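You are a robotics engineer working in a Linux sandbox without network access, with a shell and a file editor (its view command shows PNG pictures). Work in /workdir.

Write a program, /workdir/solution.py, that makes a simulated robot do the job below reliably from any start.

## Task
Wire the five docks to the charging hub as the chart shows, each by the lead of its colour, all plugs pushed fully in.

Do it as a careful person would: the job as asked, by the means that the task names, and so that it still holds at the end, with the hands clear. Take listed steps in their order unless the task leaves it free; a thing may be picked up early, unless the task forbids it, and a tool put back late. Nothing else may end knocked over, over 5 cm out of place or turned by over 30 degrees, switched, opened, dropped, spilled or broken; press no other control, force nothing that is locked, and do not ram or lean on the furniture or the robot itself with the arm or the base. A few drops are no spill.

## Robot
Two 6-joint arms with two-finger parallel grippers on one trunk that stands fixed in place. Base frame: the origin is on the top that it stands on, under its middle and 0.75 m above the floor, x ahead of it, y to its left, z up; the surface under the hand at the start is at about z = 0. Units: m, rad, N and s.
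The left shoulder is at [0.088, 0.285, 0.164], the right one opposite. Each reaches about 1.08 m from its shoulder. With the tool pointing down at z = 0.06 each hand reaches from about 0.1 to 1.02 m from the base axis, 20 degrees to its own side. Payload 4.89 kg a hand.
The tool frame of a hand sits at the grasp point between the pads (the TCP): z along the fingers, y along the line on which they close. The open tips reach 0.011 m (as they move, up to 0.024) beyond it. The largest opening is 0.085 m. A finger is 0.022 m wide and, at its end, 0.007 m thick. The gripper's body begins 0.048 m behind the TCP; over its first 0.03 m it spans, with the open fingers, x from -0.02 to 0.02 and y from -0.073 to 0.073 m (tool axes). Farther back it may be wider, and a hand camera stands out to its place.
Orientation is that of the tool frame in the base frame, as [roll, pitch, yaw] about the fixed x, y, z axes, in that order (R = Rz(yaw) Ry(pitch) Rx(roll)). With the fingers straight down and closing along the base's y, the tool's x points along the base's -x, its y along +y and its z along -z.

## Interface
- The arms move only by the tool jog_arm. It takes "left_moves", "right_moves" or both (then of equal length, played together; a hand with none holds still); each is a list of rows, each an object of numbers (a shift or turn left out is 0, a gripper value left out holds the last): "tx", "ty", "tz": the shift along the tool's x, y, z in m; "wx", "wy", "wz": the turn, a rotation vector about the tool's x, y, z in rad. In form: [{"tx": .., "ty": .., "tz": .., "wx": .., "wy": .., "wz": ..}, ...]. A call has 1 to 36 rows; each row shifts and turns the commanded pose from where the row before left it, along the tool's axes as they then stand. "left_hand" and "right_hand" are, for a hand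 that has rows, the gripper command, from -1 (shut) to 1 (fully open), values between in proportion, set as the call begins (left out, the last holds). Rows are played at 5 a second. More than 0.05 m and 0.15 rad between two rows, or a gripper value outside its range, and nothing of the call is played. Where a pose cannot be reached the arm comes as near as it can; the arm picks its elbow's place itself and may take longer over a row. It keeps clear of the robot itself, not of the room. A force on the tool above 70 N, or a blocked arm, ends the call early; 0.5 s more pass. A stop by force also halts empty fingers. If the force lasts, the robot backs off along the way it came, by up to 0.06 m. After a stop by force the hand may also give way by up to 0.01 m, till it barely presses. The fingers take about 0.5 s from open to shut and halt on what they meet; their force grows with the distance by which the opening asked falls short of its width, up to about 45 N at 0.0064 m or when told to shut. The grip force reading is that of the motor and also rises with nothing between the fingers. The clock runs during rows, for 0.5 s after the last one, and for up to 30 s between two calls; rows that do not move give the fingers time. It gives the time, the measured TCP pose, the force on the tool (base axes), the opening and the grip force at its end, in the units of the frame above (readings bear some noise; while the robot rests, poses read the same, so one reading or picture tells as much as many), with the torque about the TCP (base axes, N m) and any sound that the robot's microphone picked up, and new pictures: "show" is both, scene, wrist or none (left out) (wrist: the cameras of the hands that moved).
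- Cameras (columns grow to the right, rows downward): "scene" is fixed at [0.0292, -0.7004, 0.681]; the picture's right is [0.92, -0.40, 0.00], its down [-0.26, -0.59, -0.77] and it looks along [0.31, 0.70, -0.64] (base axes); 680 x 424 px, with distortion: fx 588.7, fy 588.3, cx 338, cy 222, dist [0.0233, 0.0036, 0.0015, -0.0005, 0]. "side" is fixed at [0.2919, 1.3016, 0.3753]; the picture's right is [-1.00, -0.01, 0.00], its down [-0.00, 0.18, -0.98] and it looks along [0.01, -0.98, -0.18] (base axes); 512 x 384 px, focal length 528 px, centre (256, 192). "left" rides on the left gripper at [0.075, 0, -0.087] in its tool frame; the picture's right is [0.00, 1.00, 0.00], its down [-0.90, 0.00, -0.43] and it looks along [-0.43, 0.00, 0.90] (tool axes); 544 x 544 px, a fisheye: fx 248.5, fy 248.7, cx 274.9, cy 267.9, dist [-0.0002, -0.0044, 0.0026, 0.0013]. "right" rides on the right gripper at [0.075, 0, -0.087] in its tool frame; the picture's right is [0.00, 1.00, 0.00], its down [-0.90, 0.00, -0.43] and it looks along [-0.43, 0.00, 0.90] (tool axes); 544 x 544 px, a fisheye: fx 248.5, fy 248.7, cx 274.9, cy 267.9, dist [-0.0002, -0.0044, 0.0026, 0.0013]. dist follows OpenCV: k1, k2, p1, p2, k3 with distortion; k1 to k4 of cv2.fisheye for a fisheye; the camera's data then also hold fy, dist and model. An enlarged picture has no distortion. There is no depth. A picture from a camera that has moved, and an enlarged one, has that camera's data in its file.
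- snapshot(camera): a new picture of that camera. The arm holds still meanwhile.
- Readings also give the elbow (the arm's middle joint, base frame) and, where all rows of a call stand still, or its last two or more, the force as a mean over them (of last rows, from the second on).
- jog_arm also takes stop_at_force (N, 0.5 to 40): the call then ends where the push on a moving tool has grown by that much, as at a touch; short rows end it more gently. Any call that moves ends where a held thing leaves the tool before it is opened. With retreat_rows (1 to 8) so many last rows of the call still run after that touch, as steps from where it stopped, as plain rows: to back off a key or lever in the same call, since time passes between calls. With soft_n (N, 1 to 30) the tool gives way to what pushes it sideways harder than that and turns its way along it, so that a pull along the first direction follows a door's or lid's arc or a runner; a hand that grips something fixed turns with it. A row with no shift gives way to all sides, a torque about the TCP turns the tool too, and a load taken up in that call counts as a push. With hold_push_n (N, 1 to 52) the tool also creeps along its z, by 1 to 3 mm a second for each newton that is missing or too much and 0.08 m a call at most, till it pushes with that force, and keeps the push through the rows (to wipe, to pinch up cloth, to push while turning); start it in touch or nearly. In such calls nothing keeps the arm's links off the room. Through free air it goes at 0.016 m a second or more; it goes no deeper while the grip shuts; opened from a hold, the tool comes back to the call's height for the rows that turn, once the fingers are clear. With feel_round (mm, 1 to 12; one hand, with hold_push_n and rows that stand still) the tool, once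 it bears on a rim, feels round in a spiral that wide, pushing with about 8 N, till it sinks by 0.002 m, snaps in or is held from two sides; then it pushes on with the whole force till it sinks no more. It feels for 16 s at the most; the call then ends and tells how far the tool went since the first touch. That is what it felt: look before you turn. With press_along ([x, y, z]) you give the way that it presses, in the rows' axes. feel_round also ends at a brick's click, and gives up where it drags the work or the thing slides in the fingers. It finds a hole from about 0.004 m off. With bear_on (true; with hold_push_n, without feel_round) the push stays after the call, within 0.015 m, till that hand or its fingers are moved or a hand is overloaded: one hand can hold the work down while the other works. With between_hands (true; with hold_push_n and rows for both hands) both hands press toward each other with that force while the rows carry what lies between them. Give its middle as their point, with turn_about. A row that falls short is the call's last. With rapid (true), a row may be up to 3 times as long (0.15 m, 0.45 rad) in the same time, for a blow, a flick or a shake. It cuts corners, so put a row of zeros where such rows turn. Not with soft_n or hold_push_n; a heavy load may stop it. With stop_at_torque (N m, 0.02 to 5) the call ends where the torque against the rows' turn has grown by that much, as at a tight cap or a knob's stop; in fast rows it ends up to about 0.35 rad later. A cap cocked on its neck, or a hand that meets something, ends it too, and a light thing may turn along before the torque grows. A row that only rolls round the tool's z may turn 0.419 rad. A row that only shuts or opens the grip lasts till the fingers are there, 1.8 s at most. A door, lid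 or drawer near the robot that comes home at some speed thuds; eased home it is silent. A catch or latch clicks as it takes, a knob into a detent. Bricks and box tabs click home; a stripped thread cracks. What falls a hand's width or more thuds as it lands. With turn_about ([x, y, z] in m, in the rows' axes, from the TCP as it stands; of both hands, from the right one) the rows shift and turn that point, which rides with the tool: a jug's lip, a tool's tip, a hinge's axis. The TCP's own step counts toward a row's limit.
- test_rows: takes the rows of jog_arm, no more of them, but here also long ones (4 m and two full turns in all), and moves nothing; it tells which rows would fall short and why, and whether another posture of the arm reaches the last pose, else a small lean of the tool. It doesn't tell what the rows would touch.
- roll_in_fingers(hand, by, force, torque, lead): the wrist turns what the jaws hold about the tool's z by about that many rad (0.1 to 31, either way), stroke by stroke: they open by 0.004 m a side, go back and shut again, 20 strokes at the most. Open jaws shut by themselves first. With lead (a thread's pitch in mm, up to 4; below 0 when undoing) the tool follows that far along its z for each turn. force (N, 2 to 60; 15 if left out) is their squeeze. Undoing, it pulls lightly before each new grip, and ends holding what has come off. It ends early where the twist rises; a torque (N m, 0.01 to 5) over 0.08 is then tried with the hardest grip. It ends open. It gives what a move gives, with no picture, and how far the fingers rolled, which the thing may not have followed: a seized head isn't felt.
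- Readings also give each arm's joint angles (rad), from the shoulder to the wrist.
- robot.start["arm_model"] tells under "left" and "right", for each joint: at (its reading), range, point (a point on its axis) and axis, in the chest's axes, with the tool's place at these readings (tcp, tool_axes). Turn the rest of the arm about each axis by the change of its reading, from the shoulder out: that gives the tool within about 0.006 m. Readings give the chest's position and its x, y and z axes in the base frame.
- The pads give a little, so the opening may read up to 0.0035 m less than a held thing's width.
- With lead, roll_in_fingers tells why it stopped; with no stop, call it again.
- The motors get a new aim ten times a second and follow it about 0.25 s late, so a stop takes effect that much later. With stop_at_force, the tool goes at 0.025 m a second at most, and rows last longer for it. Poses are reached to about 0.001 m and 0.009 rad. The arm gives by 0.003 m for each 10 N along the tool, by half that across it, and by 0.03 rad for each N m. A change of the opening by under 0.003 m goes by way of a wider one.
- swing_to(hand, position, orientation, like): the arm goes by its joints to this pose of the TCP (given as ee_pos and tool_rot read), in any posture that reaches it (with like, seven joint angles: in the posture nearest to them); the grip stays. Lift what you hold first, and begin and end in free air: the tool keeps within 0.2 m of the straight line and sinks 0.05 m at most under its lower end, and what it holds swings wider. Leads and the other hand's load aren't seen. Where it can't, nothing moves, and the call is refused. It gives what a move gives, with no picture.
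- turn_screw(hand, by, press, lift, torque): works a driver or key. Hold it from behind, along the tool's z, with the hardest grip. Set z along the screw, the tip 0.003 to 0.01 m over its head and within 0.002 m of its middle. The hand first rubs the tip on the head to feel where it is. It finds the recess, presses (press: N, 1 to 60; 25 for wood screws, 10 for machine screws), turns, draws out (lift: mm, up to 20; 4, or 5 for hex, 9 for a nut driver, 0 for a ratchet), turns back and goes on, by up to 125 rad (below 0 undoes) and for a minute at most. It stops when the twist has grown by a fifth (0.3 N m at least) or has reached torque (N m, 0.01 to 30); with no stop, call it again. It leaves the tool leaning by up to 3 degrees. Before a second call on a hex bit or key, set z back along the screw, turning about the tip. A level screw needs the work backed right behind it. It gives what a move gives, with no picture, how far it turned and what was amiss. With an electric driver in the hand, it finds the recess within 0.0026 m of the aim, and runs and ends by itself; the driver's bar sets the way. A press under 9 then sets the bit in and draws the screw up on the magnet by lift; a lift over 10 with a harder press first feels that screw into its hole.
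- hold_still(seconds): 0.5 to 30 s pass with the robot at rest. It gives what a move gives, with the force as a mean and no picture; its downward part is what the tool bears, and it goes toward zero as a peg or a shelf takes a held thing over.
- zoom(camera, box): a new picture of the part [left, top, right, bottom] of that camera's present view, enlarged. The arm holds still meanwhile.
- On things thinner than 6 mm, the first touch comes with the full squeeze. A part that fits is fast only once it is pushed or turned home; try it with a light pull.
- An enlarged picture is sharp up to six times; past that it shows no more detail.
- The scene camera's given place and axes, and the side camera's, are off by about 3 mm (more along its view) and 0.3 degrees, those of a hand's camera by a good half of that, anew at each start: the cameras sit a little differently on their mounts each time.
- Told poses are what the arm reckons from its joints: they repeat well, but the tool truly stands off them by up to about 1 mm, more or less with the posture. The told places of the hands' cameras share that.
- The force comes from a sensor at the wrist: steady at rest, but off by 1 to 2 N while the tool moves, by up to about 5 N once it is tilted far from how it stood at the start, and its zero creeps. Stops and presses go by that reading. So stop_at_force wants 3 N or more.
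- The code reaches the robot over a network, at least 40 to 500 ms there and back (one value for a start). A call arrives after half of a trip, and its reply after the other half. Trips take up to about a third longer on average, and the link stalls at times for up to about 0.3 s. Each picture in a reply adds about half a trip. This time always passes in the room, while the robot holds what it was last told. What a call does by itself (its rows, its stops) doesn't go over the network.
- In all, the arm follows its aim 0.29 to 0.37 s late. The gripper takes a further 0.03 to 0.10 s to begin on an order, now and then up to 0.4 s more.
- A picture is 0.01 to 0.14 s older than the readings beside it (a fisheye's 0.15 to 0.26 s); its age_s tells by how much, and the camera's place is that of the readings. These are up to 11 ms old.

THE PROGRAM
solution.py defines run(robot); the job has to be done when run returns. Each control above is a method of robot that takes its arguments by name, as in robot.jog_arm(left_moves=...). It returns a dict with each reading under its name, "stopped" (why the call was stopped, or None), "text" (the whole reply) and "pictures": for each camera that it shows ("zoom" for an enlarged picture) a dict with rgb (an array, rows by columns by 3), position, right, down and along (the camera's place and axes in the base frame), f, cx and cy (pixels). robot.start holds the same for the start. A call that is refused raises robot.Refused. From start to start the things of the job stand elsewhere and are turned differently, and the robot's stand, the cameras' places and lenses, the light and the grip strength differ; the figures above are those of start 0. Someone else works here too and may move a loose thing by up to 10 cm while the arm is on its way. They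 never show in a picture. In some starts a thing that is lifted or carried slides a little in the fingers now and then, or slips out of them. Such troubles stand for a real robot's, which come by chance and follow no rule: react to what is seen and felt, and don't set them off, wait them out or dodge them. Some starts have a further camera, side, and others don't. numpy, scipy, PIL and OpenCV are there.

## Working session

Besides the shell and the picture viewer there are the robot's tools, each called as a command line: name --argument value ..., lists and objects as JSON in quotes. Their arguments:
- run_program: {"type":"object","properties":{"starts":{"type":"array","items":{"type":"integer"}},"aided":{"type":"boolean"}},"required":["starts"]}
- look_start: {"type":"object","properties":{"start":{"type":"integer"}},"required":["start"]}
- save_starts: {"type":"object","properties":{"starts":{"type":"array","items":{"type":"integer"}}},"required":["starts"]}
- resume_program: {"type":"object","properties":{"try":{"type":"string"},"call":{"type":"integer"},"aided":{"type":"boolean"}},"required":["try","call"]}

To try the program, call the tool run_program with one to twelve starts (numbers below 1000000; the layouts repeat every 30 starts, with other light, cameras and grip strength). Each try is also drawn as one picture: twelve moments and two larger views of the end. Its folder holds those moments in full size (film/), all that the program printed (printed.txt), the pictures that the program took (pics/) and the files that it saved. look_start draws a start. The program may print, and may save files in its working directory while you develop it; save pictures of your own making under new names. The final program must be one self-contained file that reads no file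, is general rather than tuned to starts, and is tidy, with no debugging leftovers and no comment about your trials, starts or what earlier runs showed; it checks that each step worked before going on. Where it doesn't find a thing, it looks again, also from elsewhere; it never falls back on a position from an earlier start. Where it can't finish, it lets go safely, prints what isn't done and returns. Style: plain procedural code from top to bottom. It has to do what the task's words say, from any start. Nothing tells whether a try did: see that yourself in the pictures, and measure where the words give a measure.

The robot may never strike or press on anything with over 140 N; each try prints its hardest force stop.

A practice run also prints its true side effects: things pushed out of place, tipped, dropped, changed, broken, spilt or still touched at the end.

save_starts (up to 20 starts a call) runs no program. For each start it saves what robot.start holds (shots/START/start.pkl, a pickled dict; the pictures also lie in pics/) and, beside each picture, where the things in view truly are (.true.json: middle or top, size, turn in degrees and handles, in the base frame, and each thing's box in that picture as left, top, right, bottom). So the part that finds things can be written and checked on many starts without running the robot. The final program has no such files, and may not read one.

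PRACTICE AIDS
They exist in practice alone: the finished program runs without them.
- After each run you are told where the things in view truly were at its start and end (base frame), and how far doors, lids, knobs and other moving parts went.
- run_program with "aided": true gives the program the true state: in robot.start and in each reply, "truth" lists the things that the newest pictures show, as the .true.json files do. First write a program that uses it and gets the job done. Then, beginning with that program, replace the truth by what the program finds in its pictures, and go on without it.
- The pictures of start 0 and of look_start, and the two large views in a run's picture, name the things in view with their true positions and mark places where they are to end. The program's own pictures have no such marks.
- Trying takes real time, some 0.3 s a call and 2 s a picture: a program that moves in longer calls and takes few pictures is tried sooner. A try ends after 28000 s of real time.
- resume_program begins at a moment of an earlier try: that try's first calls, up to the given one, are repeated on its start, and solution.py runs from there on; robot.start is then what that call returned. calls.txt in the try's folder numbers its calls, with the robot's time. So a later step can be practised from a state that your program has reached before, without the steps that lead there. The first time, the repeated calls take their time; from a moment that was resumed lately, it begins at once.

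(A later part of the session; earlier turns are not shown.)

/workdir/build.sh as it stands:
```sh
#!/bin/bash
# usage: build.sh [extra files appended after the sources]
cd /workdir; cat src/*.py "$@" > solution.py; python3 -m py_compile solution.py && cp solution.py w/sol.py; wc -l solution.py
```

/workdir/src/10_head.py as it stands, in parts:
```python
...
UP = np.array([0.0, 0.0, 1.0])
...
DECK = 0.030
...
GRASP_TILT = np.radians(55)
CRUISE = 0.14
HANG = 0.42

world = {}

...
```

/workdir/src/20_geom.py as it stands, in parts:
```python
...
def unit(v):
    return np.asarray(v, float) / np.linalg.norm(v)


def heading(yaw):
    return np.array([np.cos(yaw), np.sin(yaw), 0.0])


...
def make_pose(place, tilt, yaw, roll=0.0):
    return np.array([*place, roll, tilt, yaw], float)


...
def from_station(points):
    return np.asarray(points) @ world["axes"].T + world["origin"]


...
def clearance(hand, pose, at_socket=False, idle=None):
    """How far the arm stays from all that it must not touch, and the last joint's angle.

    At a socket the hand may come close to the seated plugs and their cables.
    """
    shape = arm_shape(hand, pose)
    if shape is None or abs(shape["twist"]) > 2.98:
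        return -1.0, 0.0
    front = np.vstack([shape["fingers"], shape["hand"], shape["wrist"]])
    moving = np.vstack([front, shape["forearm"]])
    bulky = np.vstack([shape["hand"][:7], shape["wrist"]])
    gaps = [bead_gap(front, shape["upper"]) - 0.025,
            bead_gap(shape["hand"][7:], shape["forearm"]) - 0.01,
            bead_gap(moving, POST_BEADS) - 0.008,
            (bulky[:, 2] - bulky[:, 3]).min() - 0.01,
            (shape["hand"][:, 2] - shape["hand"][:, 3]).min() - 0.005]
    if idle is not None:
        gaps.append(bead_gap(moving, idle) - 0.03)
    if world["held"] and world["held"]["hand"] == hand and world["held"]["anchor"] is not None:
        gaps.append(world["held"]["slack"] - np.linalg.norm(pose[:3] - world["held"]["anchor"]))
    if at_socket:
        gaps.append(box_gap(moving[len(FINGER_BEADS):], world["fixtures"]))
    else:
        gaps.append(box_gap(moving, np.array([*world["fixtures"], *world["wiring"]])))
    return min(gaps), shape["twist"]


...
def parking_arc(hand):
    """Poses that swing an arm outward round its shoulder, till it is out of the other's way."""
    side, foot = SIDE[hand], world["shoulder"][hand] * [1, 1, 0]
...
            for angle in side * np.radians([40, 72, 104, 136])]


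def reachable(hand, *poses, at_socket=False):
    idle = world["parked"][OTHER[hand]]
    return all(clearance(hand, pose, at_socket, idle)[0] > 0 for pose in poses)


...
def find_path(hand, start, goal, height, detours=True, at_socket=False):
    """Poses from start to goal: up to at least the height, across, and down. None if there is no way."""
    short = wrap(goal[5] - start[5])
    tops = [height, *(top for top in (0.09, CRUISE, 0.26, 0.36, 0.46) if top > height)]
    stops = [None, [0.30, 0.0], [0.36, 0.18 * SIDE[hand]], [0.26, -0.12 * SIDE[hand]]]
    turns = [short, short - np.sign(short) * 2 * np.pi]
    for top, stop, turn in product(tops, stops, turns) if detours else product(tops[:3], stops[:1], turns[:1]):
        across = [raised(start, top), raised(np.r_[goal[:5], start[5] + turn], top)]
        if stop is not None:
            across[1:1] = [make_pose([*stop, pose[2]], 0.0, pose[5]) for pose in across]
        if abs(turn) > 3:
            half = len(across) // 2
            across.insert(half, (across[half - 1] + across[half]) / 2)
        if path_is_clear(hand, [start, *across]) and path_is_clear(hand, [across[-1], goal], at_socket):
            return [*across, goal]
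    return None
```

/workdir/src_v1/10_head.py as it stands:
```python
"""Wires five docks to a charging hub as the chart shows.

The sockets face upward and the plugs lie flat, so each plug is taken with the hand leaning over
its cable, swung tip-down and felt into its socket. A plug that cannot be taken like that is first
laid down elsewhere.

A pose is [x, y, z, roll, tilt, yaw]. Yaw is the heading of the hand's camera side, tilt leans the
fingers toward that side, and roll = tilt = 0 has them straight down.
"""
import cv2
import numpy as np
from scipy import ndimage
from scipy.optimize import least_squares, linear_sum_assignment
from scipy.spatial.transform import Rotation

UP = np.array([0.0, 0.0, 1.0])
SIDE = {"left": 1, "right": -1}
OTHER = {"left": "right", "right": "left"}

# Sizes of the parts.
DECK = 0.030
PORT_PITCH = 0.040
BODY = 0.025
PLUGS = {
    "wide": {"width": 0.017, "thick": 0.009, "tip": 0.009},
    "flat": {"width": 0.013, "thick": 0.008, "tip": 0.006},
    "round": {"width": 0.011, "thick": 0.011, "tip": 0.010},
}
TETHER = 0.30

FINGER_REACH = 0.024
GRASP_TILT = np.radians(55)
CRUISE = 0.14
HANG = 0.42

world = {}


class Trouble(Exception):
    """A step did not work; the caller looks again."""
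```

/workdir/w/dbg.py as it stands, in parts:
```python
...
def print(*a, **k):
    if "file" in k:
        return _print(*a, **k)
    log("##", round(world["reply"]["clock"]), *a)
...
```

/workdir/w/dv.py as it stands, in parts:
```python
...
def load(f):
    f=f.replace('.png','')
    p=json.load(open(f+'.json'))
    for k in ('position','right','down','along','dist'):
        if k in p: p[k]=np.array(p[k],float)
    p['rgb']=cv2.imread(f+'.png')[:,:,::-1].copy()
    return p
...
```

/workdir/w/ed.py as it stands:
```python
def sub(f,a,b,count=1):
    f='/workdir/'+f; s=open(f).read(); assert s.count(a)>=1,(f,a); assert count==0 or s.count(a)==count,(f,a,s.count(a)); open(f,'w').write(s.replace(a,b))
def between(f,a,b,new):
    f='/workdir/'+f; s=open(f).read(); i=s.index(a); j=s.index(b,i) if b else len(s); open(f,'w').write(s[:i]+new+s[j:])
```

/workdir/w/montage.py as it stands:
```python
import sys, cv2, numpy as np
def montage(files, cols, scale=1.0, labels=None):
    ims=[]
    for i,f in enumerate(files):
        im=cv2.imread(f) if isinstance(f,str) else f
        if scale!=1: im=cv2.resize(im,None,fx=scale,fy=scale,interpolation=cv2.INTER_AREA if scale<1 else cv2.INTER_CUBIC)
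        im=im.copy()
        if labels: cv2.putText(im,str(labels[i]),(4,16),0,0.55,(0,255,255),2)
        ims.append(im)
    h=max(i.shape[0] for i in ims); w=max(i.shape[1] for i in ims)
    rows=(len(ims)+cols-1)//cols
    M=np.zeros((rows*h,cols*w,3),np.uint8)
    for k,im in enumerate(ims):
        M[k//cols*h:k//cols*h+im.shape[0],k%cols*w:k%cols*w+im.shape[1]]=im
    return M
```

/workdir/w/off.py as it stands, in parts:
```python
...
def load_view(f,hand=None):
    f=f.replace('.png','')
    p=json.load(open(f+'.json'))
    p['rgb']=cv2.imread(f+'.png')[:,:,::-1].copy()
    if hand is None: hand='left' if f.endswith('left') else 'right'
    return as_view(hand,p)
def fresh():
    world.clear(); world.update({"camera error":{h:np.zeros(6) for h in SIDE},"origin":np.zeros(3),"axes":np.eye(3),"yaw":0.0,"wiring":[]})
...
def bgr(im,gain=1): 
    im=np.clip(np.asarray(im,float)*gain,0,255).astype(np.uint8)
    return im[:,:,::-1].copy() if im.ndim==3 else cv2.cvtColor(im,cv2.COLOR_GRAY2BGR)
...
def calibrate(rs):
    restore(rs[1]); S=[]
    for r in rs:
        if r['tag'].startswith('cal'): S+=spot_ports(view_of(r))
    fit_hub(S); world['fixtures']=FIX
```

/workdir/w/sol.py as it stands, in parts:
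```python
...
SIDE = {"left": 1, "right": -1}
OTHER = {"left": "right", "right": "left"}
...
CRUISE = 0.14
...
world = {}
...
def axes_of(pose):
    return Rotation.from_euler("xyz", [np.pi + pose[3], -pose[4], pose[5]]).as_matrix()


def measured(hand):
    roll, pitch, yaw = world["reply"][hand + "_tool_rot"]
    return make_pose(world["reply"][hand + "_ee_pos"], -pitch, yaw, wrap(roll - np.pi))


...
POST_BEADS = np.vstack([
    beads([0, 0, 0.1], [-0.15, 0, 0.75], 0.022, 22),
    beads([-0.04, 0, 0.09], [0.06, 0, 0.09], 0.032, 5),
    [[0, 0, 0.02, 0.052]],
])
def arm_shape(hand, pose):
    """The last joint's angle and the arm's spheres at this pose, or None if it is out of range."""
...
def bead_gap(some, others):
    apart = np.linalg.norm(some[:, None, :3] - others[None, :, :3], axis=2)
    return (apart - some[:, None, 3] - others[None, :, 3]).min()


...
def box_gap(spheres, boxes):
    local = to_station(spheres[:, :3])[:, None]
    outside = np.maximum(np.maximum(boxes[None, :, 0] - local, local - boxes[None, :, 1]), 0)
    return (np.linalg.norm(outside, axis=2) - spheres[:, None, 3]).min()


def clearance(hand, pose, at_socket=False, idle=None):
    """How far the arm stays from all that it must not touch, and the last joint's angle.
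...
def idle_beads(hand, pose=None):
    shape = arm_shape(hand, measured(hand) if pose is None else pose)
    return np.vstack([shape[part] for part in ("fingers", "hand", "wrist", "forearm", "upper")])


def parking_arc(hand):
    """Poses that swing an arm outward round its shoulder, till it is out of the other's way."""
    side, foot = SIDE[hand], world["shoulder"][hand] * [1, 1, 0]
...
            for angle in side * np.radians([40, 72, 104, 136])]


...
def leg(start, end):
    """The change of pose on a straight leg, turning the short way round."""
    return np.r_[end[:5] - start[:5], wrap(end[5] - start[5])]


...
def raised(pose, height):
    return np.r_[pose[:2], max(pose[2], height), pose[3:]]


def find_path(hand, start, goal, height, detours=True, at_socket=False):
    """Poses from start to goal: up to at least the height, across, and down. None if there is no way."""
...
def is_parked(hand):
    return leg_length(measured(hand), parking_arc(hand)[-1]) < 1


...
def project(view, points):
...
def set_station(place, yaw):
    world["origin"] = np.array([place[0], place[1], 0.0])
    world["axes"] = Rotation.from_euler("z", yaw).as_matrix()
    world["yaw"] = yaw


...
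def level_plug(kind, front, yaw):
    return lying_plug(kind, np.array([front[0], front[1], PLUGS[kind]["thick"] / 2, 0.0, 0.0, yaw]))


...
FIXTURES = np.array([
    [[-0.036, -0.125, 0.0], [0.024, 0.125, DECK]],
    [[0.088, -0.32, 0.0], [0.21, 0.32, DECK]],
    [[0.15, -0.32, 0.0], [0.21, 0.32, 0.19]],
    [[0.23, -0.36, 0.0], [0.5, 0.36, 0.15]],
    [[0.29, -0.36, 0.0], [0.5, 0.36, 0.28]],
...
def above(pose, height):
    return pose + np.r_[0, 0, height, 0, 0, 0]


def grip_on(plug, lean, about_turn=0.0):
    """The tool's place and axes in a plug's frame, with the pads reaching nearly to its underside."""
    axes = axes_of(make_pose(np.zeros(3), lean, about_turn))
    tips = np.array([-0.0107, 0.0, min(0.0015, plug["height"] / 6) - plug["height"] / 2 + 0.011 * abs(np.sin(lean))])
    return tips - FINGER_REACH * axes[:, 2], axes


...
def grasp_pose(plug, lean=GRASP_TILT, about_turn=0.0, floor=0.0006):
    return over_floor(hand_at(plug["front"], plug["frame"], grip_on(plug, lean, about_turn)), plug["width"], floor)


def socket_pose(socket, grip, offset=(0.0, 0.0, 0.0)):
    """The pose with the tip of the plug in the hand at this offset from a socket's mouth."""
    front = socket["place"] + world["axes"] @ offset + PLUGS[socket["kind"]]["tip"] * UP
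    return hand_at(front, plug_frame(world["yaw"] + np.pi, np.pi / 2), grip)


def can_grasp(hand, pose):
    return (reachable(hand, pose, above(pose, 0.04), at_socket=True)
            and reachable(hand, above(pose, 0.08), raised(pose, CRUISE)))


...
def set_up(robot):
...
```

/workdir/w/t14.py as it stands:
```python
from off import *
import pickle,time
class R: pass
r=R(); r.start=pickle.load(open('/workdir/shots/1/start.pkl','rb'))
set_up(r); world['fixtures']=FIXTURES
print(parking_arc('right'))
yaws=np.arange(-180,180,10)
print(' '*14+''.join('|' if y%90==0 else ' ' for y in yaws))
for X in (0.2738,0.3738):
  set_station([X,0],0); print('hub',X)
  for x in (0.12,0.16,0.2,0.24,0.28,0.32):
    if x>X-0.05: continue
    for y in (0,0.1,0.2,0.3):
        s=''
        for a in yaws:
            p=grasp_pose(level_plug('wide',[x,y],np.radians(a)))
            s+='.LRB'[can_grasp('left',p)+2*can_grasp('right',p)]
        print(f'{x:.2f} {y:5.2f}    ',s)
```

run_program --starts '[34]' --aided true

```text
start 34: the program ran to its end; ended at 20 s after 9 calls; force stops 0; side effects: none; picture: runs/015_start34/film.png
truly, at the start (base frame, m): red charging lead middle [0.021, 0.159, 0.002]; red wide plug middle [0.068, 0.065, 0.005], turned -141.0 degrees; red small plug middle [0.102, 0.093, 0.004], turned -141.0 degrees; blue charging lead middle [0.178, 0.216, 0.002]; blue wide plug middle [0.201, 0.113, 0.005], turned -155.0 degrees; blue small plug middle [0.241, 0.132, 0.006], turned -155.0 degrees; green charging lead middle [0.146, -0.183, 0.002]; green wide plug middle [0.148, -0.078, 0.005], turned -13.0 degrees; green small plug middle [0.191, -0.089, 0.004], turned -13.0 degrees; yellow charging lead middle [0.337, 0.287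, 0.002]; yellow wide plug middle [0.337, 0.181, 0.005], turned -168.0 degrees; yellow small plug middle [0.38, 0.19, 0.006], turned -168.0 degrees; white charging lead middle [0.245, -0.28, 0.002]; white wide plug middle [0.228, -0.176, 0.005], turned -3.0 degrees; white small plug middle [0.272, -0.18, 0.004], turned -3.0 degrees; docked torch middle [0.498, -0.135, 0.088], turned -90.0 degrees
truly, at the end (base frame, m): red charging lead middle [0.021, 0.159, 0.002]; red wide plug middle [0.068, 0.065, 0.005], turned -141.0 degrees; red small plug middle [0.102, 0.093, 0.004], turned -141.0 degrees; blue charging lead middle [0.18, 0.215, 0.002]; blue wide plug middle [0.197, 0.107, 0.005], turned -161.0 degrees; blue small plug middle [0.241, 0.132, 0.006], turned -155.0 degrees; green charging lead middle [0.146, -0.183, 0.002]; green wide plug middle [0.148, -0.078, 0.005], turned -13.0 degrees; green small plug middle [0.191, -0.089, 0.004], turned -13.0 degrees; yellow charging lead middle [0.337, 0.287, 0.002]; yellow wide plug middle [0.337, 0.181, 0.005], turned -168.0 degrees; yellow small plug middle [0.38, 0.19, 0.006], turned -168.0 degrees; white charging lead middle [0.245, -0.28, 0.002]; white wide plug middle [0.228, -0.176, 0.005], turned -3.0 degrees; white small plug middle [0.272, -0.18, 0.004], turned -3.0 degrees; docked wand middle [0.498, 0.135, 0.093], turned -90.0 degrees
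blue wide plug -25 w 0.0173 yaw err -1 tilt 91 pos [ 4.6 -1.3  0.5]
no free way for the right hand
no free way for the right hand
no free way for the right hand
no free way for the right hand
no free way for the right hand
no free way for the right hand
no free way for the right hand
no free way for the right hand
no free way for the right hand
no free way for the right hand
no free way for the right hand
```

```bash
cd /workdir/w && cat > t15.py <<'E'
from off import *
import pickle,time
class R: pass
r=R(); r.start=pickle.load(open('/workdir/shots/4/start.pkl','rb'))
set_up(r); world['fixtures']=FIXTURES; set_station([0.3238,0],0)
def put(hand,p):
    world['reply']=dict(world['reply']); world['reply'][hand+'_ee_pos']=p[:3]; world['reply'][hand+'_tool_rot']=[np.pi+p[3],-p[4],p[5]]
for h in SIDE: put(h,parking_arc(h)[-1]); print(h,is_parked(h),[clearance(h,p) for p in parking_arc(h)])
p=grasp_pose(level_plug('wide',[0.15,-0.064],np.radians(92)))
print([can_grasp(h,p) for h in SIDE])
print(find_path('right',parking_arc('right')[0],above(p,0.03),CRUISE,at_socket=True))
E
python3 t15.py; cat ../runs/015_start34/calls.txt
```

```text
left True [(np.float64(0.12188485736324729), np.float64(0.0030942297356516915)), (np.float64(0.12188485736324729), np.float64(0.003094229735651601)), (np.float64(0.12188485736324729), np.float64(0.003094229735651426)), (np.float64(0.12188485736324729), np.float64(0.0030942297356507673))]
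right True [(np.float64(0.12188485736324729), np.float64(0.0030942297356520167)), (np.float64(0.12188485736324729), np.float64(0.0030942297356515948)), (np.float64(0.12188485736324735), np.float64(0.0030942297356518593)), (np.float64(0.12188485736324729), np.float64(0.0030942297356514664))]
[False, False]
None
1 5.4 s jog_arm
2 10.2 s jog_arm
3 11.9 s jog_arm
4 14.4 s jog_arm
5 15.9 s jog_arm
6 16.1 s zoom
7 17.8 s jog_arm
8 19.5 s jog_arm
9 19.7 s snapshot
```

```bash
cd /workdir/w && cat >> t15.py <<'E'
def why(hand,pose):
    shape=arm_shape(hand,pose)
    if shape is None: return 'none'
    idle=idle_beads(OTHER[hand])
    front = np.vstack([shape["fingers"], shape["hand"], shape["wrist"]])
    moving = np.vstack([front, shape["forearm"]])
    return {k:round(float(v),3) for k,v in dict(tw=shape['twist'],up=bead_gap(front, shape["upper"]) - 0.025,cam=bead_gap(shape["hand"][7:], shape["forearm"]) - 0.01,post=bead_gap(moving, POST_BEADS) - 0.008,idle=bead_gap(moving, idle) - 0.03,fix=box_gap(moving, world["fixtures"])).items()}
p=grasp_pose(level_plug('wide',[0.2,0.095],np.radians(-90)))
b=raised(p+np.r_[axes_of(p)@[0,0,-0.035],0,0,0],CRUISE)
print(why('right',p),why('right',b))
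g=parking_arc('right')[0]
print(find_path('right',b,g,CRUISE))
for s in np.linspace(0,1,9): print(why('right',b+s*leg(b,g)))
E
python3 t15.py | tail -11
```

```text
{'tw': -0.215, 'up': 0.242, 'cam': 0.074, 'post': 0.131, 'idle': 0.006, 'fix': 0.045} {'tw': -0.207, 'up': 0.23, 'cam': 0.064, 'post': 0.142, 'idle': -0.014, 'fix': 0.115}
[array([ 0.2   ,  0.1536,  0.14  ,  0.    ,  0.9599, -1.5708]), array([ 0.4598, -0.5787,  0.22  ,  0.    ,  0.    , -3.8397]), array([ 0.4598, -0.5787,  0.22  ,  0.    ,  0.    ,  2.4435])]
{'tw': -0.207, 'up': 0.23, 'cam': 0.064, 'post': 0.142, 'idle': -0.014, 'fix': 0.115}
{'tw': -0.161, 'up': 0.243, 'cam': 0.088, 'post': 0.12, 'idle': 0.127, 'fix': 0.108}
{'tw': -0.123, 'up': 0.241, 'cam': 0.104, 'post': 0.146, 'idle': 0.277, 'fix': 0.11}
{'tw': -0.107, 'up': 0.23, 'cam': 0.109, 'post': 0.205, 'idle': 0.391, 'fix': 0.093}
{'tw': -0.122, 'up': 0.199, 'cam': 0.109, 'post': 0.283, 'idle': 0.492, 'fix': 0.069}
{'tw': -0.156, 'up': 0.182, 'cam': 0.108, 'post': 0.354, 'idle': 0.577, 'fix': 0.066}
{'tw': -0.17, 'up': 0.186, 'cam': 0.109, 'post': 0.32, 'idle': 0.641, 'fix': 0.071}
{'tw': -0.123, 'up': 0.194, 'cam': 0.114, 'post': 0.306, 'idle': 0.621, 'fix': 0.128}
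{'tw': 0.003, 'up': 0.203, 'cam': 0.122, 'post': 0.323, 'idle': 0.624, 'fix': 0.201}
```

```bash
cd /workdir && python3 - <<'E'
import sys; sys.path.insert(0,'w')
from ed import sub
sub('src/20_geom.py','''    for top, stop, turn in product(tops, stops, turns) if detours else product(tops[:3], stops[:1], turns[:1]):
        across = [raised(start, top), raised(np.r_[goal[:5], start[5] + turn], top)]
''','''    inward = np.r_[unit([0.3, 0.0] - start[:2] + 1e-6), 0, 0, 0, 0]
    ways = product((0, 0.06), tops, stops, turns) if detours else product([0], tops[:3], stops[:1], turns[:1])
    for sway, top, stop, turn in ways:
        across = [raised(start + sway * inward, top), raised(np.r_[goal[:5], start[5] + turn], top)]
''')
E
./build.sh w/x_skew.py
```

```text
1494 solution.py
```

run_program --starts '[34]' --aided true

```text
start 34: the program ran to its end; ended at 118 s after 42 calls; force stops 8, the hardest at 70 N; side effects: none; picture: runs/016_start34/film.png
truly, at the start (base frame, m): red charging lead middle [0.021, 0.159, 0.002]; red wide plug middle [0.068, 0.065, 0.005], turned -141.0 degrees; red small plug middle [0.102, 0.093, 0.004], turned -141.0 degrees; blue charging lead middle [0.178, 0.216, 0.002]; blue wide plug middle [0.201, 0.113, 0.005], turned -155.0 degrees; blue small plug middle [0.241, 0.132, 0.006], turned -155.0 degrees; green charging lead middle [0.146, -0.183, 0.002]; green wide plug middle [0.148, -0.078, 0.005], turned -13.0 degrees; green small plug middle [0.191, -0.089, 0.004], turned -13.0 degrees; yellow charging lead middle [0.337, 0.287, 0.002]; yellow wide plug middle [0.337, 0.181, 0.005], turned -168.0 degrees; yellow small plug middle [0.38, 0.19, 0.006], turned -168.0 degrees; white charging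 lead middle [0.245, -0.28, 0.002]; white wide plug middle [0.228, -0.176, 0.005], turned -3.0 degrees; white small plug middle [0.272, -0.18, 0.004], turned -3.0 degrees; docked torch middle [0.498, -0.135, 0.088], turned -90.0 degrees
truly, at the end (base frame, m): red charging lead middle [0.023, 0.158, 0.002]; red wide plug middle [0.068, 0.061, 0.005], turned -150.0 degrees; red small plug middle [0.102, 0.093, 0.004], turned -141.0 degrees; blue charging lead middle [0.191, 0.216, 0.002]; blue wide plug middle [0.2, 0.108, 0.005], turned -162.0 degrees; blue small plug middle [0.239, 0.128, 0.006], turned -173.0 degrees; green charging lead middle [0.146, -0.183, 0.002]; green wide plug middle [0.148, -0.078, 0.005], turned -13.0 degrees; green small plug middle [0.191, -0.089, 0.004], turned -13.0 degrees; yellow charging lead middle [0.337, 0.287, 0.002]; yellow wide plug middle [0.337, 0.181, 0.005], turned -168.0 degrees; yellow small plug middle [0.38, 0.19, 0.006], turned -168.0 degrees; white charging lead middle [0.25, -0.279, 0.002]; white wide plug middle [0.228, -0.176, 0.005], turned -3.0 degrees; white small plug middle [0.271, -0.177, 0.004], turned 7.0 degrees; docked reader middle [0.498, -0.27, 0.093], turned -90.0 degrees
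blue wide plug -25 w 0.0176 yaw err 4 tilt 91 pos [3.5 1.8 0.5]
the right hand did not arrive: stopped in row 32 (right hand): the force on the tool passed its limit at 70 N (the readings are from after the stop); the commanded pose is now the measured one
the right hand did not arrive: stopped in row 16 (right hand): the force on the tool passed its limit at 70 N (the readings are from after the stop); the commanded pose is now the measured one
the right hand did not arrive: stopped in row 16 (right hand): the force on the tool passed its limit at 70 N (the readings are from after the stop); the commanded pose is now the measured one
the right hand did not arrive: stopped in row 16 (right hand): the force on the tool passed its limit at 70 N (the readings are from after the stop); the commanded pose is now the measured one
red wide plug -15 w 0.0173 yaw err -1 tilt 91 pos [ 3.5 -0.7  0.5]
the right hand did not arrive: stopped in row 32 (right hand): the force on the tool passed its limit at 70 N (the readings are from after the stop); the commanded pose is now the measured one
the right hand did not arrive: stopped in row 16 (right hand): the force on the tool passed its limit at 70 N (the readings are from after the stop); the commanded pose is now the measured one
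blue small plug -25 w 0.0108 yaw err 2 tilt 90 pos [2.5 0.6 0.5]
the right hand did not arrive: stopped in row 32 (right hand): the force on the tool passed its limit at 70 N (the readings are from after the stop); the commanded pose is now the measured one
the right hand did not arrive: stopped in row 16 (right hand): the force on the tool passed its limit at 70 N (the readings are from after the stop); the commanded pose is now the measured one
white small plug 15 w 0.0133 yaw err -1 tilt 92 pos [ 3.  -0.7  2. ]
```

View /workdir/runs/016_start34/film.png

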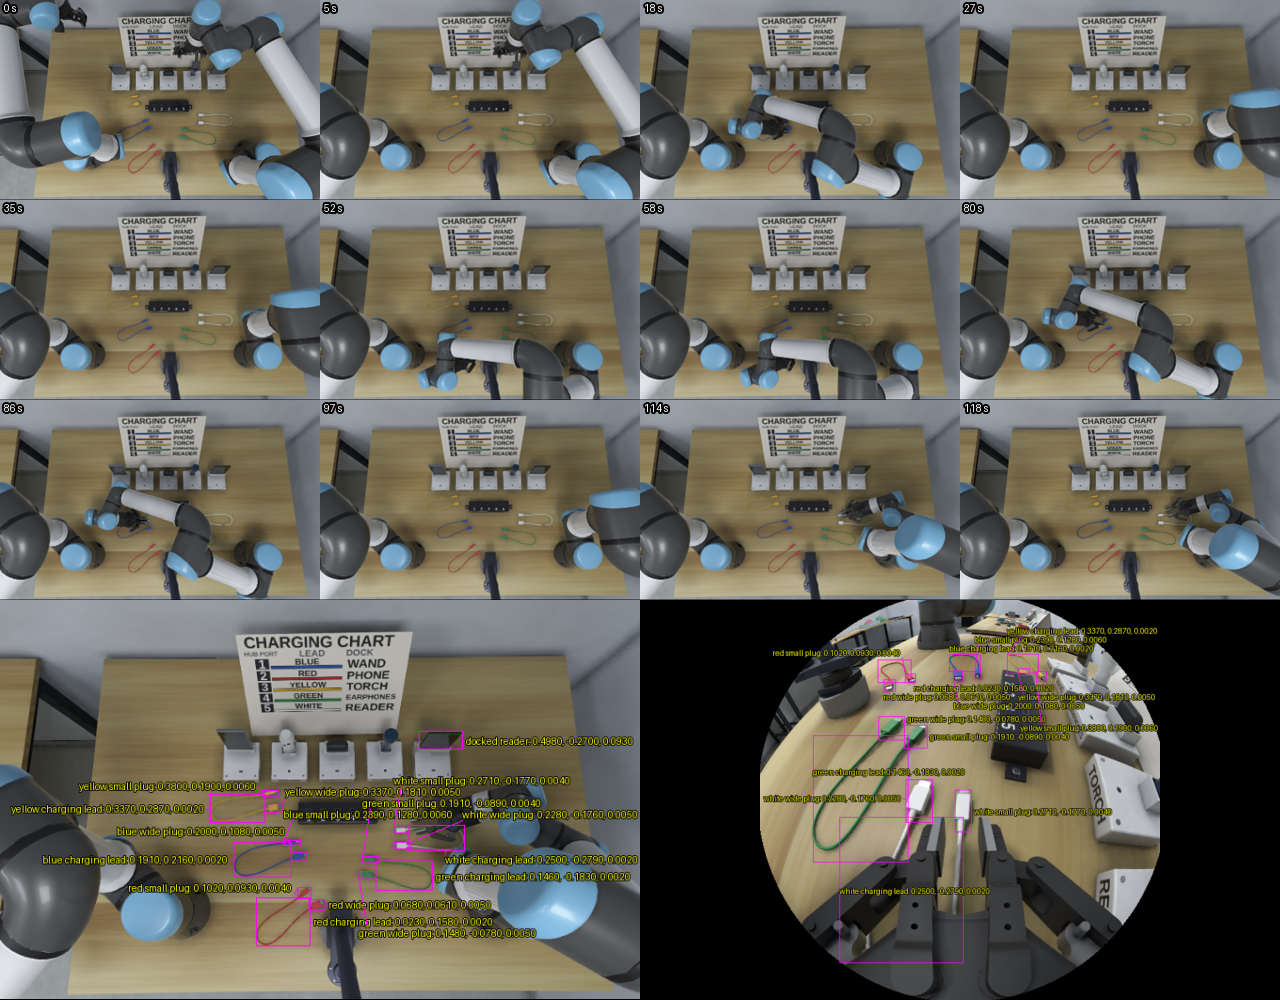

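```bash
cd /workdir; cat runs/016_start34/calls.txt | head -20; ls runs/016_start34 runs/016_start34/film
```

```text
1 5.4 s jog_arm
2 10.1 s jog_arm
3 11.8 s jog_arm
4 14.3 s jog_arm
5 15.8 s jog_arm
6 16.1 s zoom
7 17.8 s jog_arm
8 19.5 s jog_arm
9 19.7 s snapshot
10 27.0 s jog_arm
11 30.9 s jog_arm
12 34.8 s jog_arm
13 38.6 s jog_arm
14 46.8 s jog_arm
15 51.9 s jog_arm
16 53.9 s jog_arm
17 56.4 s jog_arm
18 57.9 s jog_arm
19 58.2 s zoom
20 59.8 s jog_arm
runs/016_start34:
calls.txt
film
film.png
pics
printed.txt
solution.py

runs/016_start34/film:
00_0s.png
01_5s.png
02_18s.png
03_27s.png
04_35s.png
05_52s.png
06_58s.png
07_80s.png
08_86s.png
09_97s.png
10_114s.png
11_118s.png
```

```bash
cd /workdir/w && python3 - <<'E'
from off import *
ims=[]
for i in range(30):
    for cam in ('side','scene'):
        f=f'/workdir/shots/{i}/pics/000_{cam}'
        if not os.path.exists(f+'.json'): continue
        p=json.load(open(f+'.json'))
        if p['along'][1]<-0.6 and len(ims)<6:
            v=load_view(f,'left'); fresh()
            im=bgr(v['rgb'])
            for y,c in ((-0.8,(0,0,255)),(-0.9,(0,255,0)),(-1.0,(255,0,0))):
                for z in (-0.75,):
                    P=project(v,np.array([[x,y,z] for x in np.linspace(-1,1,80)]))
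                    for q in P: cv2.circle(im,(int(q[0]),int(q[1])),1,c,-1)
                P=project(v,np.array([[1.0,y,z] for z in np.linspace(0,1,40)]))
            P=project(v,np.array([[x,-0.7,0] for x in np.linspace(0,1,40)]))
            for q in P: cv2.circle(im,(int(q[0]),int(q[1])),1,(0,255,255),-1)
            print(i,cam,np.round(p['position'],2)); ims.append(cv2.resize(im,(512,int(512*im.shape[0]/im.shape[1]))))
cv2.imwrite('m.png',montage(ims,3))
P=np.array([json.load(open(f'/workdir/shots/{i}/pics/000_scene.json'))['position'] for i in range(30)]); print(P.min(0),P.max(0), np.sort(P[:,1]).round(2))
E
```

```text
0 side [0.29 1.3  0.38]
1 side [-0.17  1.41  0.71]
1 scene [0.24 0.69 0.65]
2 side [0.14 1.56 0.6 ]
2 scene [0.11 0.74 0.62]
3 scene [0.26 0.79 0.47]
[-0.1047 -0.7661  0.3182] [0.6598 1.0233 1.1245] [-0.77 -0.71 -0.7  -0.67 -0.65 -0.1   0.    0.01  0.6   0.65  0.68  0.69  0.73  0.74  0.74  0.74  0.75  0.76  0.79  0.79  0.79  0.81  0.83  0.84  0.87  0.9   0.9   0.91  0.97  1.02]
```

View /workdir/w/m.png

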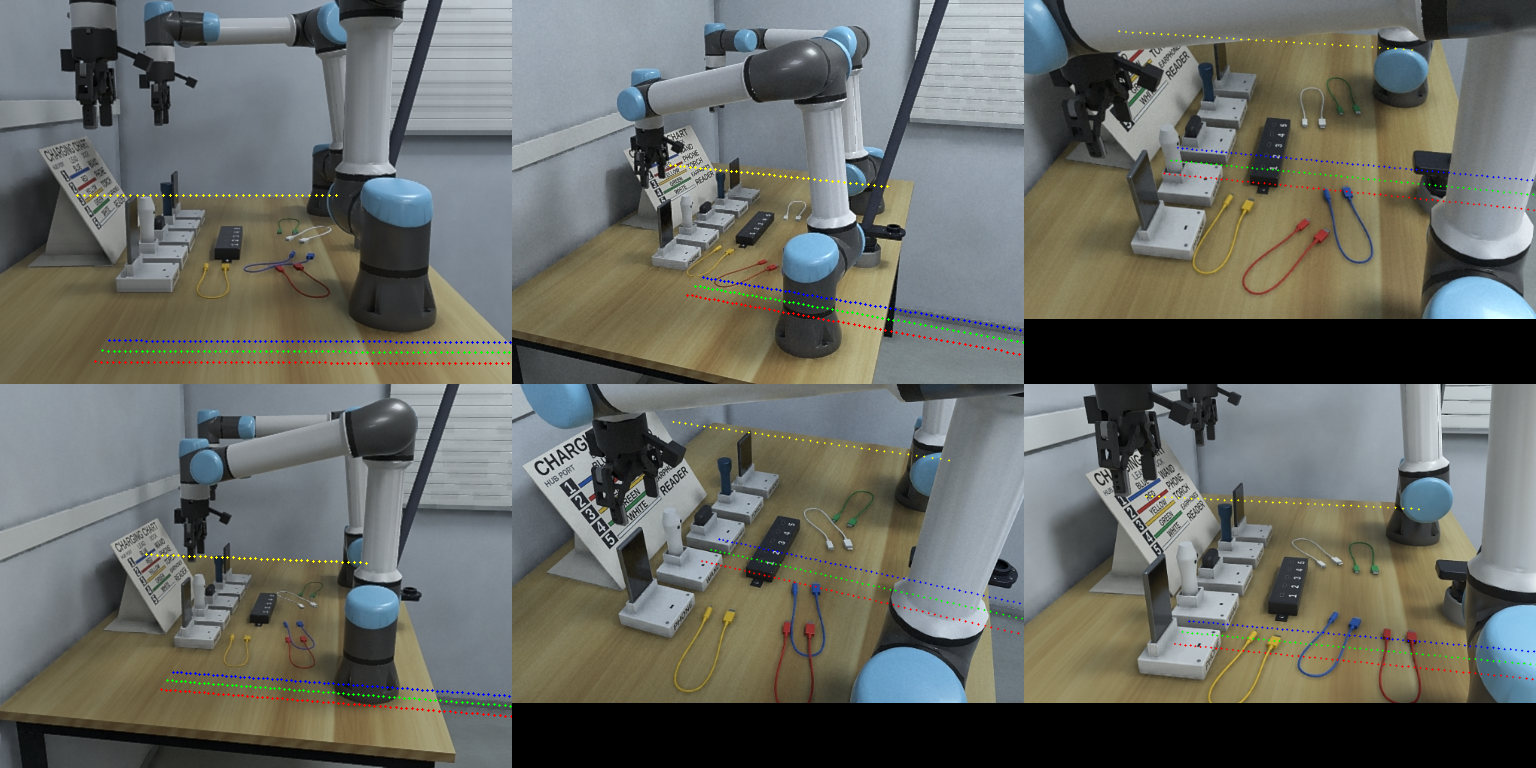

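```bash
cd /workdir && python3 - <<'E'
import sys; sys.path.insert(0,'w')
from ed import sub
sub('src/20_geom.py','''    """Poses that swing an arm outward round its shoulder, till it is out of the other's way."""
    side, foot = SIDE[hand], world["shoulder"][hand] * [1, 1, 0]
    return [make_pose(foot + 0.43 * heading(angle - 0.32 * side) + 0.22 * UP, 0.0, angle + np.pi)
            for angle in side * np.radians([40, 72, 104, 136])]
''','''    """Poses that turn an arm, drawn up over its shoulder, till it is out of the other's way."""
    side, foot = SIDE[hand], world["shoulder"][hand] * [1, 1, 0]
    return [make_pose(foot + 0.27 * heading(angle - 0.52 * side) + 0.66 * UP, 0.0, angle + np.pi)
            for angle in side * np.radians([40, 74, 108, 142])]
''')
sub('src/20_geom.py','''    gaps = [bead_gap(front, shape["upper"]) - 0.025,
''','''    whole = np.vstack([moving, shape["upper"]])
    gaps = [WALL - (abs(whole[:, 1]) + whole[:, 3]).max(),
            bead_gap(front, shape["upper"]) - 0.025,
''')
sub('src/10_head.py','''HANG = 0.42
''','''HANG = 0.42
WALL = 0.81
''')
E
cd w; cat > t13.py <<'E'
from off import *
import pickle
class R: pass
r=R(); r.start=pickle.load(open('/workdir/shots/1/start.pkl','rb'))
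set_up(r); world['fixtures']=FIXTURES
print([clearance('right',p) for p in parking_arc('right')], parking_arc('right'))
for x in (0.2738,0.3238,0.3738):
    s=''
    for y in (0.05,0,-0.05,-0.1):
        set_station([x,y],0)
        socks=[{'place':from_station([0,0.08-0.04*k,DECK]),'kind':'wide'} for k in range(5)]+[{'place':from_station([0.112,0.27-0.135*k,DECK]),'kind':'round' if k%2 else 'flat'} for k in range(5)]
        for n,so in enumerate(socks):
            g=grip_on(level_plug(so['kind'],[0,0],0),GRASP_TILT)
            ok=[reachable(h,socket_pose(so,g),socket_pose(so,g,[-0.012,0,0.07]),at_socket=True) for h in SIDE]
            s+='.LRB'[ok[0]+2*ok[1]]+(' ' if n==4 else '')
        s+=' | '
    print(x,s)
E
python3 t13.py; python3 t14.py
```

```text
[(np.float64(0.09054856425090066), np.float64(0.0006726391857246064)), (np.float64(0.09054856425090066), np.float64(0.0006726391857238984)), (np.float64(0.06571212383192404), np.float64(0.0006726391857241554)), (np.float64(0.08246548943300869), np.float64(0.0006726391857242413))] [array([ 0.3256, -0.4679,  0.66  ,  0.    ,  0.    ,  2.4435]), array([ 0.2534, -0.6084,  0.66  ,  0.    ,  0.    ,  1.85  ]), array([ 0.1151, -0.6844,  0.66  ,  0.    ,  0.    ,  1.2566]), array([-0.0421, -0.6701,  0.66  ,  0.    ,  0.    ,  0.6632])]
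0.2738 BBBBB RBBBL | BBBBB RBBBL | BBBBB RBBBL | BBBBL BBBLL | 
0.3238 BBBBB RBBBB | BBBBB RBBBL | BBBBB BBBBL | BBBBL BBBBL | 
0.3738 BBBBB BBBBB | BBBBB BBBBB | BBBBB BBBBB | BBBBB BBBBB | 
[array([ 0.3256, -0.4679,  0.66  ,  0.    ,  0.    ,  2.4435]), array([ 0.2534, -0.6084,  0.66  ,  0.    ,  0.    ,  1.85  ]), array([ 0.1151, -0.6844,  0.66  ,  0.    ,  0.    ,  1.2566]), array([-0.0421, -0.6701,  0.66  ,  0.    ,  0.    ,  0.6632])]
              |        |        |        |        
hub 0.2738
0.12  0.00     ....BBRRR...................LLLBB...
0.12  0.10     ..BBBBRR.....RR.LL.............BB...
0.12  0.20     ..RRRR...........RR..L......BBBBB.L.
0.12  0.30     .....................LLL..LLLBBBBLL.
0.16  0.00     .......RRRRR.............LLLLL......
0.16  0.10     ....BBRRR.....R..L..........BB......
0.16  0.20     ....RR...........RR.......LBBB......
0.16  0.30     .......................LLLLLBBBBL...
0.20  0.00     .........RRRRR.........LLLLL........
0.20  0.10     .....BBRRR....R..LL......BBB........
0.20  0.20     ....B...........RRR.L....LBB........
0.20  0.30     ..LL.................R..LLLBBBLL....
hub 0.3738
0.12  0.00     BBBBBBRRR...................LLLBBBBB
0.12  0.10     BBBBBBRR.....RR.LL.............BBBBB
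0.12  0.20     BBRRRR...........RR..L......BBBBBBBB
0.12  0.30     RRR..................LLL..LLLBBBBBBR
0.16  0.00     BBBBBBBRRRRR.............LLLLLBBBBBB
0.16  0.10     BBBBBBRRR.....R..L..........BBBBBBBB
0.16  0.20     BBBBRR...........RR.......LBBBBBBBBB
0.16  0.30     BB.....................LLLLLBBBBBBBB
0.20  0.00     ..BBBBBBRRRRRR.........LLLLLLBBBBBB.
0.20  0.10     ..BBBBBRRR....R..LL......BBBBBBBBBB.
0.20  0.20     BBBBB...........RRR.L....LBBBBBBBBBB
0.20  0.30     LLLL.................R..LLLBBBBBBBBL
0.24  0.00     ......BBBRRRRR.L.....R.LLLLLBBB.....
0.24  0.10     ...BBBBBRRR......LL....LLBBBBBB.....
0.24  0.20     ...BLLL.........RRR.LL..LLBBBBB.....
0.24  0.30     ..LLLL.............RRR...LBBBBBBBL..
0.28  0.00     ........BBRRR..LL...RR..LLLBB.......
0.28  0.10     .....BBBRRRR....RLL...R.LBBBB.......
0.28  0.20     ....LLLL.........RR.LLL..BBBB.......
0.28  0.30     ..LLLLLL...........RRRRL..BBBBBB....
0.32  0.00     .........BBBR..BL...RB..LBBB........
0.32  0.10     ......BBBRRRR..RRLLLLLB.RBB.........
0.32  0.20     .....LLLLL.......RR.LLLL.BB.........
0.32  0.30     ..LLLLLLL..........RRRRLL.RBBBB.....
```

```bash
cd /workdir/w && cat t10.py; grep -h "^## [0-9]* [a-z]* \(hub\|dock\) " ../runs/012_start*/log.txt /dev/null | sed 's/ \+/ /g' | awk '{for(i=1;i<=NF;i++) if($i=="mis") m=$(i+1); if (m>0.06 || $3=="white") print}' | cut -c1-150
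```

```text
from off import *
import time
for run in sys.argv[1:]:
    rs=records(run)
    for k,r in enumerate(rs):
        if not (r['tag'] or '').startswith('inhand') or 'zoom' not in rs[k-1]['file'] or rs[k-1]['tag']: continue
        _,colour,kind=r['tag'].split()
        restore(r); world['fixtures']=FIXTURES
        name=colour+(' wide' if kind=='wide' else ' small')+' plug'
        t=rs[k-1]['T'][name]; c=np.array(t['centre']); spot=np.r_[c[:2],0.005]
        S=[sight_plug(view_of(rs[j]),colour,spot) for j in (k-2,k-1)]
        if None in S: print(run,k,'no sighting',[s is None for s in S]); continue
        t0=time.time()
        small={'yellow':'round','blue':'round'}.get(colour,'flat')
        p=plug_from(S,['wide',small])
        if p is None: print(run,k,'no fit'); continue
        L=t['size'][2]; cen=p['front']-plug_frame(*p['lie'][:2:-1])[:,0]*(0.036-L/2)
        print(run[-2:],k,colour,kind,p['kind'],'slants',np.round([slant_of(s) for s in S],2),'roll,slope,yaw',np.degrees(p['lie'][3:]).round(0),'true slope',90-t['tilt'],'yaw',t['yaw']+90,'err',((cen-c)*1e3).round(1),'low',round(p['low']*1e3,1),'mis',round(p['misfit'],3),round(time.time()-t0,1))
## 474 green hub wide pic 87 [ 0.174 -0.303] [ -3. -7. 103.] low 0 views 2 mis 0.07 true slope 0 err [0. 1.3 1.2]
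## 741 white hub wide pic 125 [ 0.26 -0.227] [-1. -0. 97.] low 0 views 2 mis 0.02 true slope 0 err [-0.6 0.6 -0.3]
## 768 white hub wide pic 131 [ 0.265 -0.193] [ 0. -0. 98.] low 0 views 2 mis 0.02 true slope 0 err [-0.2 1.1 -0.4]
## 796 white hub wide pic 137 [ 0.246 -0.146] [-0. -1. 92.] low 0 views 2 mis 0.02 true slope 0 err [-0.1 0.6 -0.4]
## 823 white hub wide pic 143 [ 0.209 -0.142] [-0. -1. 95.] low 0 views 2 mis 0.02 true slope 0 err [ 0. 0.6 -0.3]
## 851 white hub wide pic 149 [ 0.186 -0.115] [ 2. -1. 99.] low 0 views 2 mis 0.04 true slope 0 err [-0.5 0.5 -0.1]
## 879 white hub wide pic 155 [ 0.164 -0.091] [ 6. -1. 103.] low 0 views 2 mis 0.04 true slope 0 err [-1. 0.6 0.5]
## 908 white hub wide pic 165 [ 0.126 -0.09 ] [-31. -6. 115.] low 0 views 2 mis 0.09 true slope 0 err [0.2 0.6 3.8]
## 934 white hub wide pic 170 [ 0.145 -0.085] [ 9. -2. 101.] low 0 views 2 mis 0.1 true slope 0 err [-0.8 0.6 0.9]
## 964 white hub wide pic 180 [ 0.106 -0.093] [ 15. -2. 121.] low 0 views 2 mis 0.07 true slope 0 err [-0.5 0.2 1.6]
## 994 white hub wide pic 186 [ 0.146 -0.044] [ 7. -2. 104.] low 0 views 2 mis 0.12 true slope 0 err [-0. 0.4 0.7]
## 522 red hub wide pic 91 [0.128 0.121] [ -1. -1. -136.] low 0 views 2 mis 0.2 true slope 0 err [ 0.8 0.6 -0.3]
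## 554 red hub wide pic 101 [0.159 0.096] [ 1. 1. -126.] low 0 views 2 mis 0.23 true slope 2 err [ 0.2 0.8 -0.1]
## 584 red hub wide pic 107 [0.12 0.144] [ -6. -3. -165.] low 0 views 2 mis 0.09 true slope 0 err [1.5 0.1 0.7]
## 1112 white hub wide pic 182 [ 0.228 -0.164] [ 3. -1. 87.] low 0 views 2 mis 0.03 true slope 0 err [-0.7 -1. -0. ]
## 1151 white hub wide pic 188 [ 0.187 -0.119] [ 4. -1. 103.] low 0 views 2 mis 0.03 true slope 0 err [-1.1 -0.6 0.2]
## 1182 white hub wide pic 194 [ 0.167 -0.096] [ 7. -1. 102.] low 0 views 2 mis 0.03 true slope 0 err [-0.6 -0.6 0.5]
## 1214 white hub wide pic 200 [ 0.125 -0.115] [-30. -6. 115.] low 0 views 2 mis 0.1 true slope 0 err [-0.1 -0.3 3.7]
## 1242 white hub wide pic 205 [ 0.139 -0.112] [ 11. -1. 101.] low 0 views 2 mis 0.04 true slope 0 err [-1.1 -0.2 1.1]
## 1277 white hub wide pic 211 [ 0.2 -0.183] [ 4. -1. 131.] low 0 views 2 mis 0.03 true slope 0 err [-0.9 -0.4 0.1]
## 279 white hub wide pic 52 [ 0.26 -0.259] [-3. -1. 90.] low 0 views 2 mis 0.06 true slope 0 err [-1.1 0.1 0.1]
## 321 white hub wide pic 61 [ 0.319 -0.24 ] [ -1. 2. 104.] low 0 views 2 mis 0.18 true slope 2 err [-0.7 -0.3 -0.1]
## 347 white hub wide pic 69 [ 0.319 -0.24 ] [ -1. 2. 103.] low 0 views 2 mis 0.19 true slope 2 err [-0.7 -0.4 -0.1]
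## 387 white hub wide pic 76 [ 0.262 -0.157] [ -5. -1. -31.] low 0 views 2 mis 0.03 true slope 0 err [-1.8 0.2 0.3]
## 410 white hub wide pic 83 [ 0.262 -0.157] [ -3. -0. -31.] low 0 views 2 mis 0.04 true slope 0 err [-1.6 0.3 -0.1]
## 444 white hub wide pic 89 [ 0.201 -0.098] [-29. -4. -2.] low 0 views 2 mis 0.03 true slope 0 err [-2.1 0.8 3.4]
## 470 white hub wide pic 94 [ 0.203 -0.103] [-29. -5. -1.] low 0 views 2 mis 0.03 true slope 0 err [-1.3 0.9 3.4]
## 509 white hub wide pic 100 [ 0.247 -0.004] [ 1. 0. -82.] low 0 views 2 mis 0.01 true slope 0 err [-1.2 0.6 -0.4]
## 544 white hub wide pic 107 [ 0.238 -0.048] [ -2. -1. -93.] low 0 views 2 mis 0.02 true slope 0 err [-0.8 0.6 -0.1]
## 631 white dock flat pic 118 [ 0.29 -0.318] [ 89. -1. -103.] low 0 views 2 mis 0.03 true slope 0 err [-0.7 0.1 -0.4]
## 694 white dock flat pic 128 [ 0.274 -0.336] [ 90. 0. -102.] low 0 views 2 mis 0.03 true slope 0 err [-0.7 1. -0.5]
## 753 white dock flat pic 138 [ 0.213 -0.309] [ 95. -4. -122.] low 0 views 2 mis 0.08 true slope -1 err [-1.2 0.8 -0.6]
## 813 white dock flat pic 148 [ 0.215 -0.31 ] [ 93. -3. -119.] low 0 views 2 mis 0.06 true slope -1 err [-1.6 1.3 -0.8]
## 853 white dock flat pic 158 [ 0.218 -0.134] [ -58. -2. -110.] low 0 views 2 mis 0.09 true slope 0 err [-1.2 0.3 -0.5]
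## 884 white dock flat pic 167 [ 0.22 -0.136] [ 122. -1. -109.] low 0 views 2 mis 0.06 true slope 0 err [-1.2 0.3 -0.7]
## 927 white dock flat pic 177 [ 0.315 -0.308] [ 89. 3. -67.] low 0 views 2 mis 0.02 true slope 3 err [-1.2 0.8 0.2]
## 993 white dock flat pic 187 [ 0.263 -0.329] [ 74. 9. -97.] low 0 views 2 mis 0.02 true slope 9 err [-0.9 0.8 -0.7]
## 1058 white dock flat pic 197 [ 0.228 -0.309] [ 90. 1. -109.] low 0 views 2 mis 0.01 true slope 1 err [-1.2 0.7 -0.2]
## 1121 white dock flat pic 207 [ 0.222 -0.304] [ 89. 2. -105.] low 0 views 2 mis 0.01 true slope 1 err [-0.7 0.6 -0. ]
## 1269 white hub wide pic 172 [ 0.084 -0.126] [ 16. -2. 113.] low 0 views 2 mis 0.06 true slope 0 err [-0.3 0.5 1.8]
## 479 red hub wide pic 96 [0.162 0.07 ] [ 133. -3. -115.] low 0 views 2 mis 0.33 true slope -6 err [-0.4 0.4 -2.7]
## 619 red hub wide pic 147 [0.163 0.071] [ -14. -1. -115.] low 4 views 2 mis 0.39 true slope -6 err [ 0.3 0.7 -2.2]
## 1050 white hub wide pic 200 [ 0.355 -0.27 ] [19. -2. 77.] low 0 views 2 mis 0.07 true slope 0 err [-0.7 -0.4 1.9]
## 1199 white hub wide pic 224 [ 0.299 -0.248] [ 68. -2. -43.] low 0 views 2 mis 0.03 true slope 0 err [-0.8 -0.7 0.4]
## 1241 white hub wide pic 236 [ 0.238 -0.287] [-92. -2. -74.] low 0 views 2 mis 0.07 true slope -2 err [-0.5 1.1 0. ]
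## 1282 white hub wide pic 247 [ 0.204 -0.288] [ 81. -9. -72.] low 0 views 2 mis 0.1 true slope -7 err [-0. 0.8 0.6]
## 192 white hub wide pic 43 [ 0.317 -0.283] [ 4. -1. 61.] low 0 views 2 mis 0.04 true slope 0 err [-0.5 -0.5 0.3]
## 261 white hub wide pic 51 [ 0.205 -0.118] [ 1. -1. 93.] low 0 views 2 mis 0.02 true slope 0 err [-0.2 -1.3 -0.3]
## 322 white hub wide pic 58 [0.16 0.12] [ 3. -0. 105.] low 0 views 2 mis 0.02 true slope 0 err [-0.3 -1.1 -0.1]
## 383 white hub wide pic 65 [ 0.14 -0.073] [ -6. -1. -127.] low 0 views 2 mis 0.04 true slope 0 err [0.6 0. 0.4]
## 449 white hub wide pic 72 [0.156 0.117] [ 4. -1. 105.] low 0 views 2 mis 0.02 true slope 0 err [-0. -1. 0.1]
## 515 white hub wide pic 80 [ 0.144 -0.077] [ -5. -1. -125.] low 0 views 2 mis 0.03 true slope 0 err [-0.1 0.1 0.3]
## 574 white hub wide pic 86 [0.138 0.116] [ 6. -1. 118.] low 0 views 2 mis 0.03 true slope 0 err [-0.5 -1.2 0.3]
## 637 white hub wide pic 96 [ 0.135 -0.096] [-10. 0. -95.] low 0 views 2 mis 0.22 true slope 2 err [-0.4 -0.2 0.7]
## 702 white hub wide pic 104 [0.157 0.116] [ 3. -0. 108.] low 0 views 2 mis 0.02 true slope 0 err [ 0. -1.6 -0.1]
## 768 white hub wide pic 114 [ 0.141 -0.087] [ -7. 1. -107.] low 0 views 2 mis 0.21 true slope 2 err [0.3 0.2 0.4]
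## 1076 red hub wide pic 156 [0.221 0.004] [90. 11. 94.] low 0 views 2 mis 0.13 true slope 10 err [-0.6 -0.7 -0.1]
```

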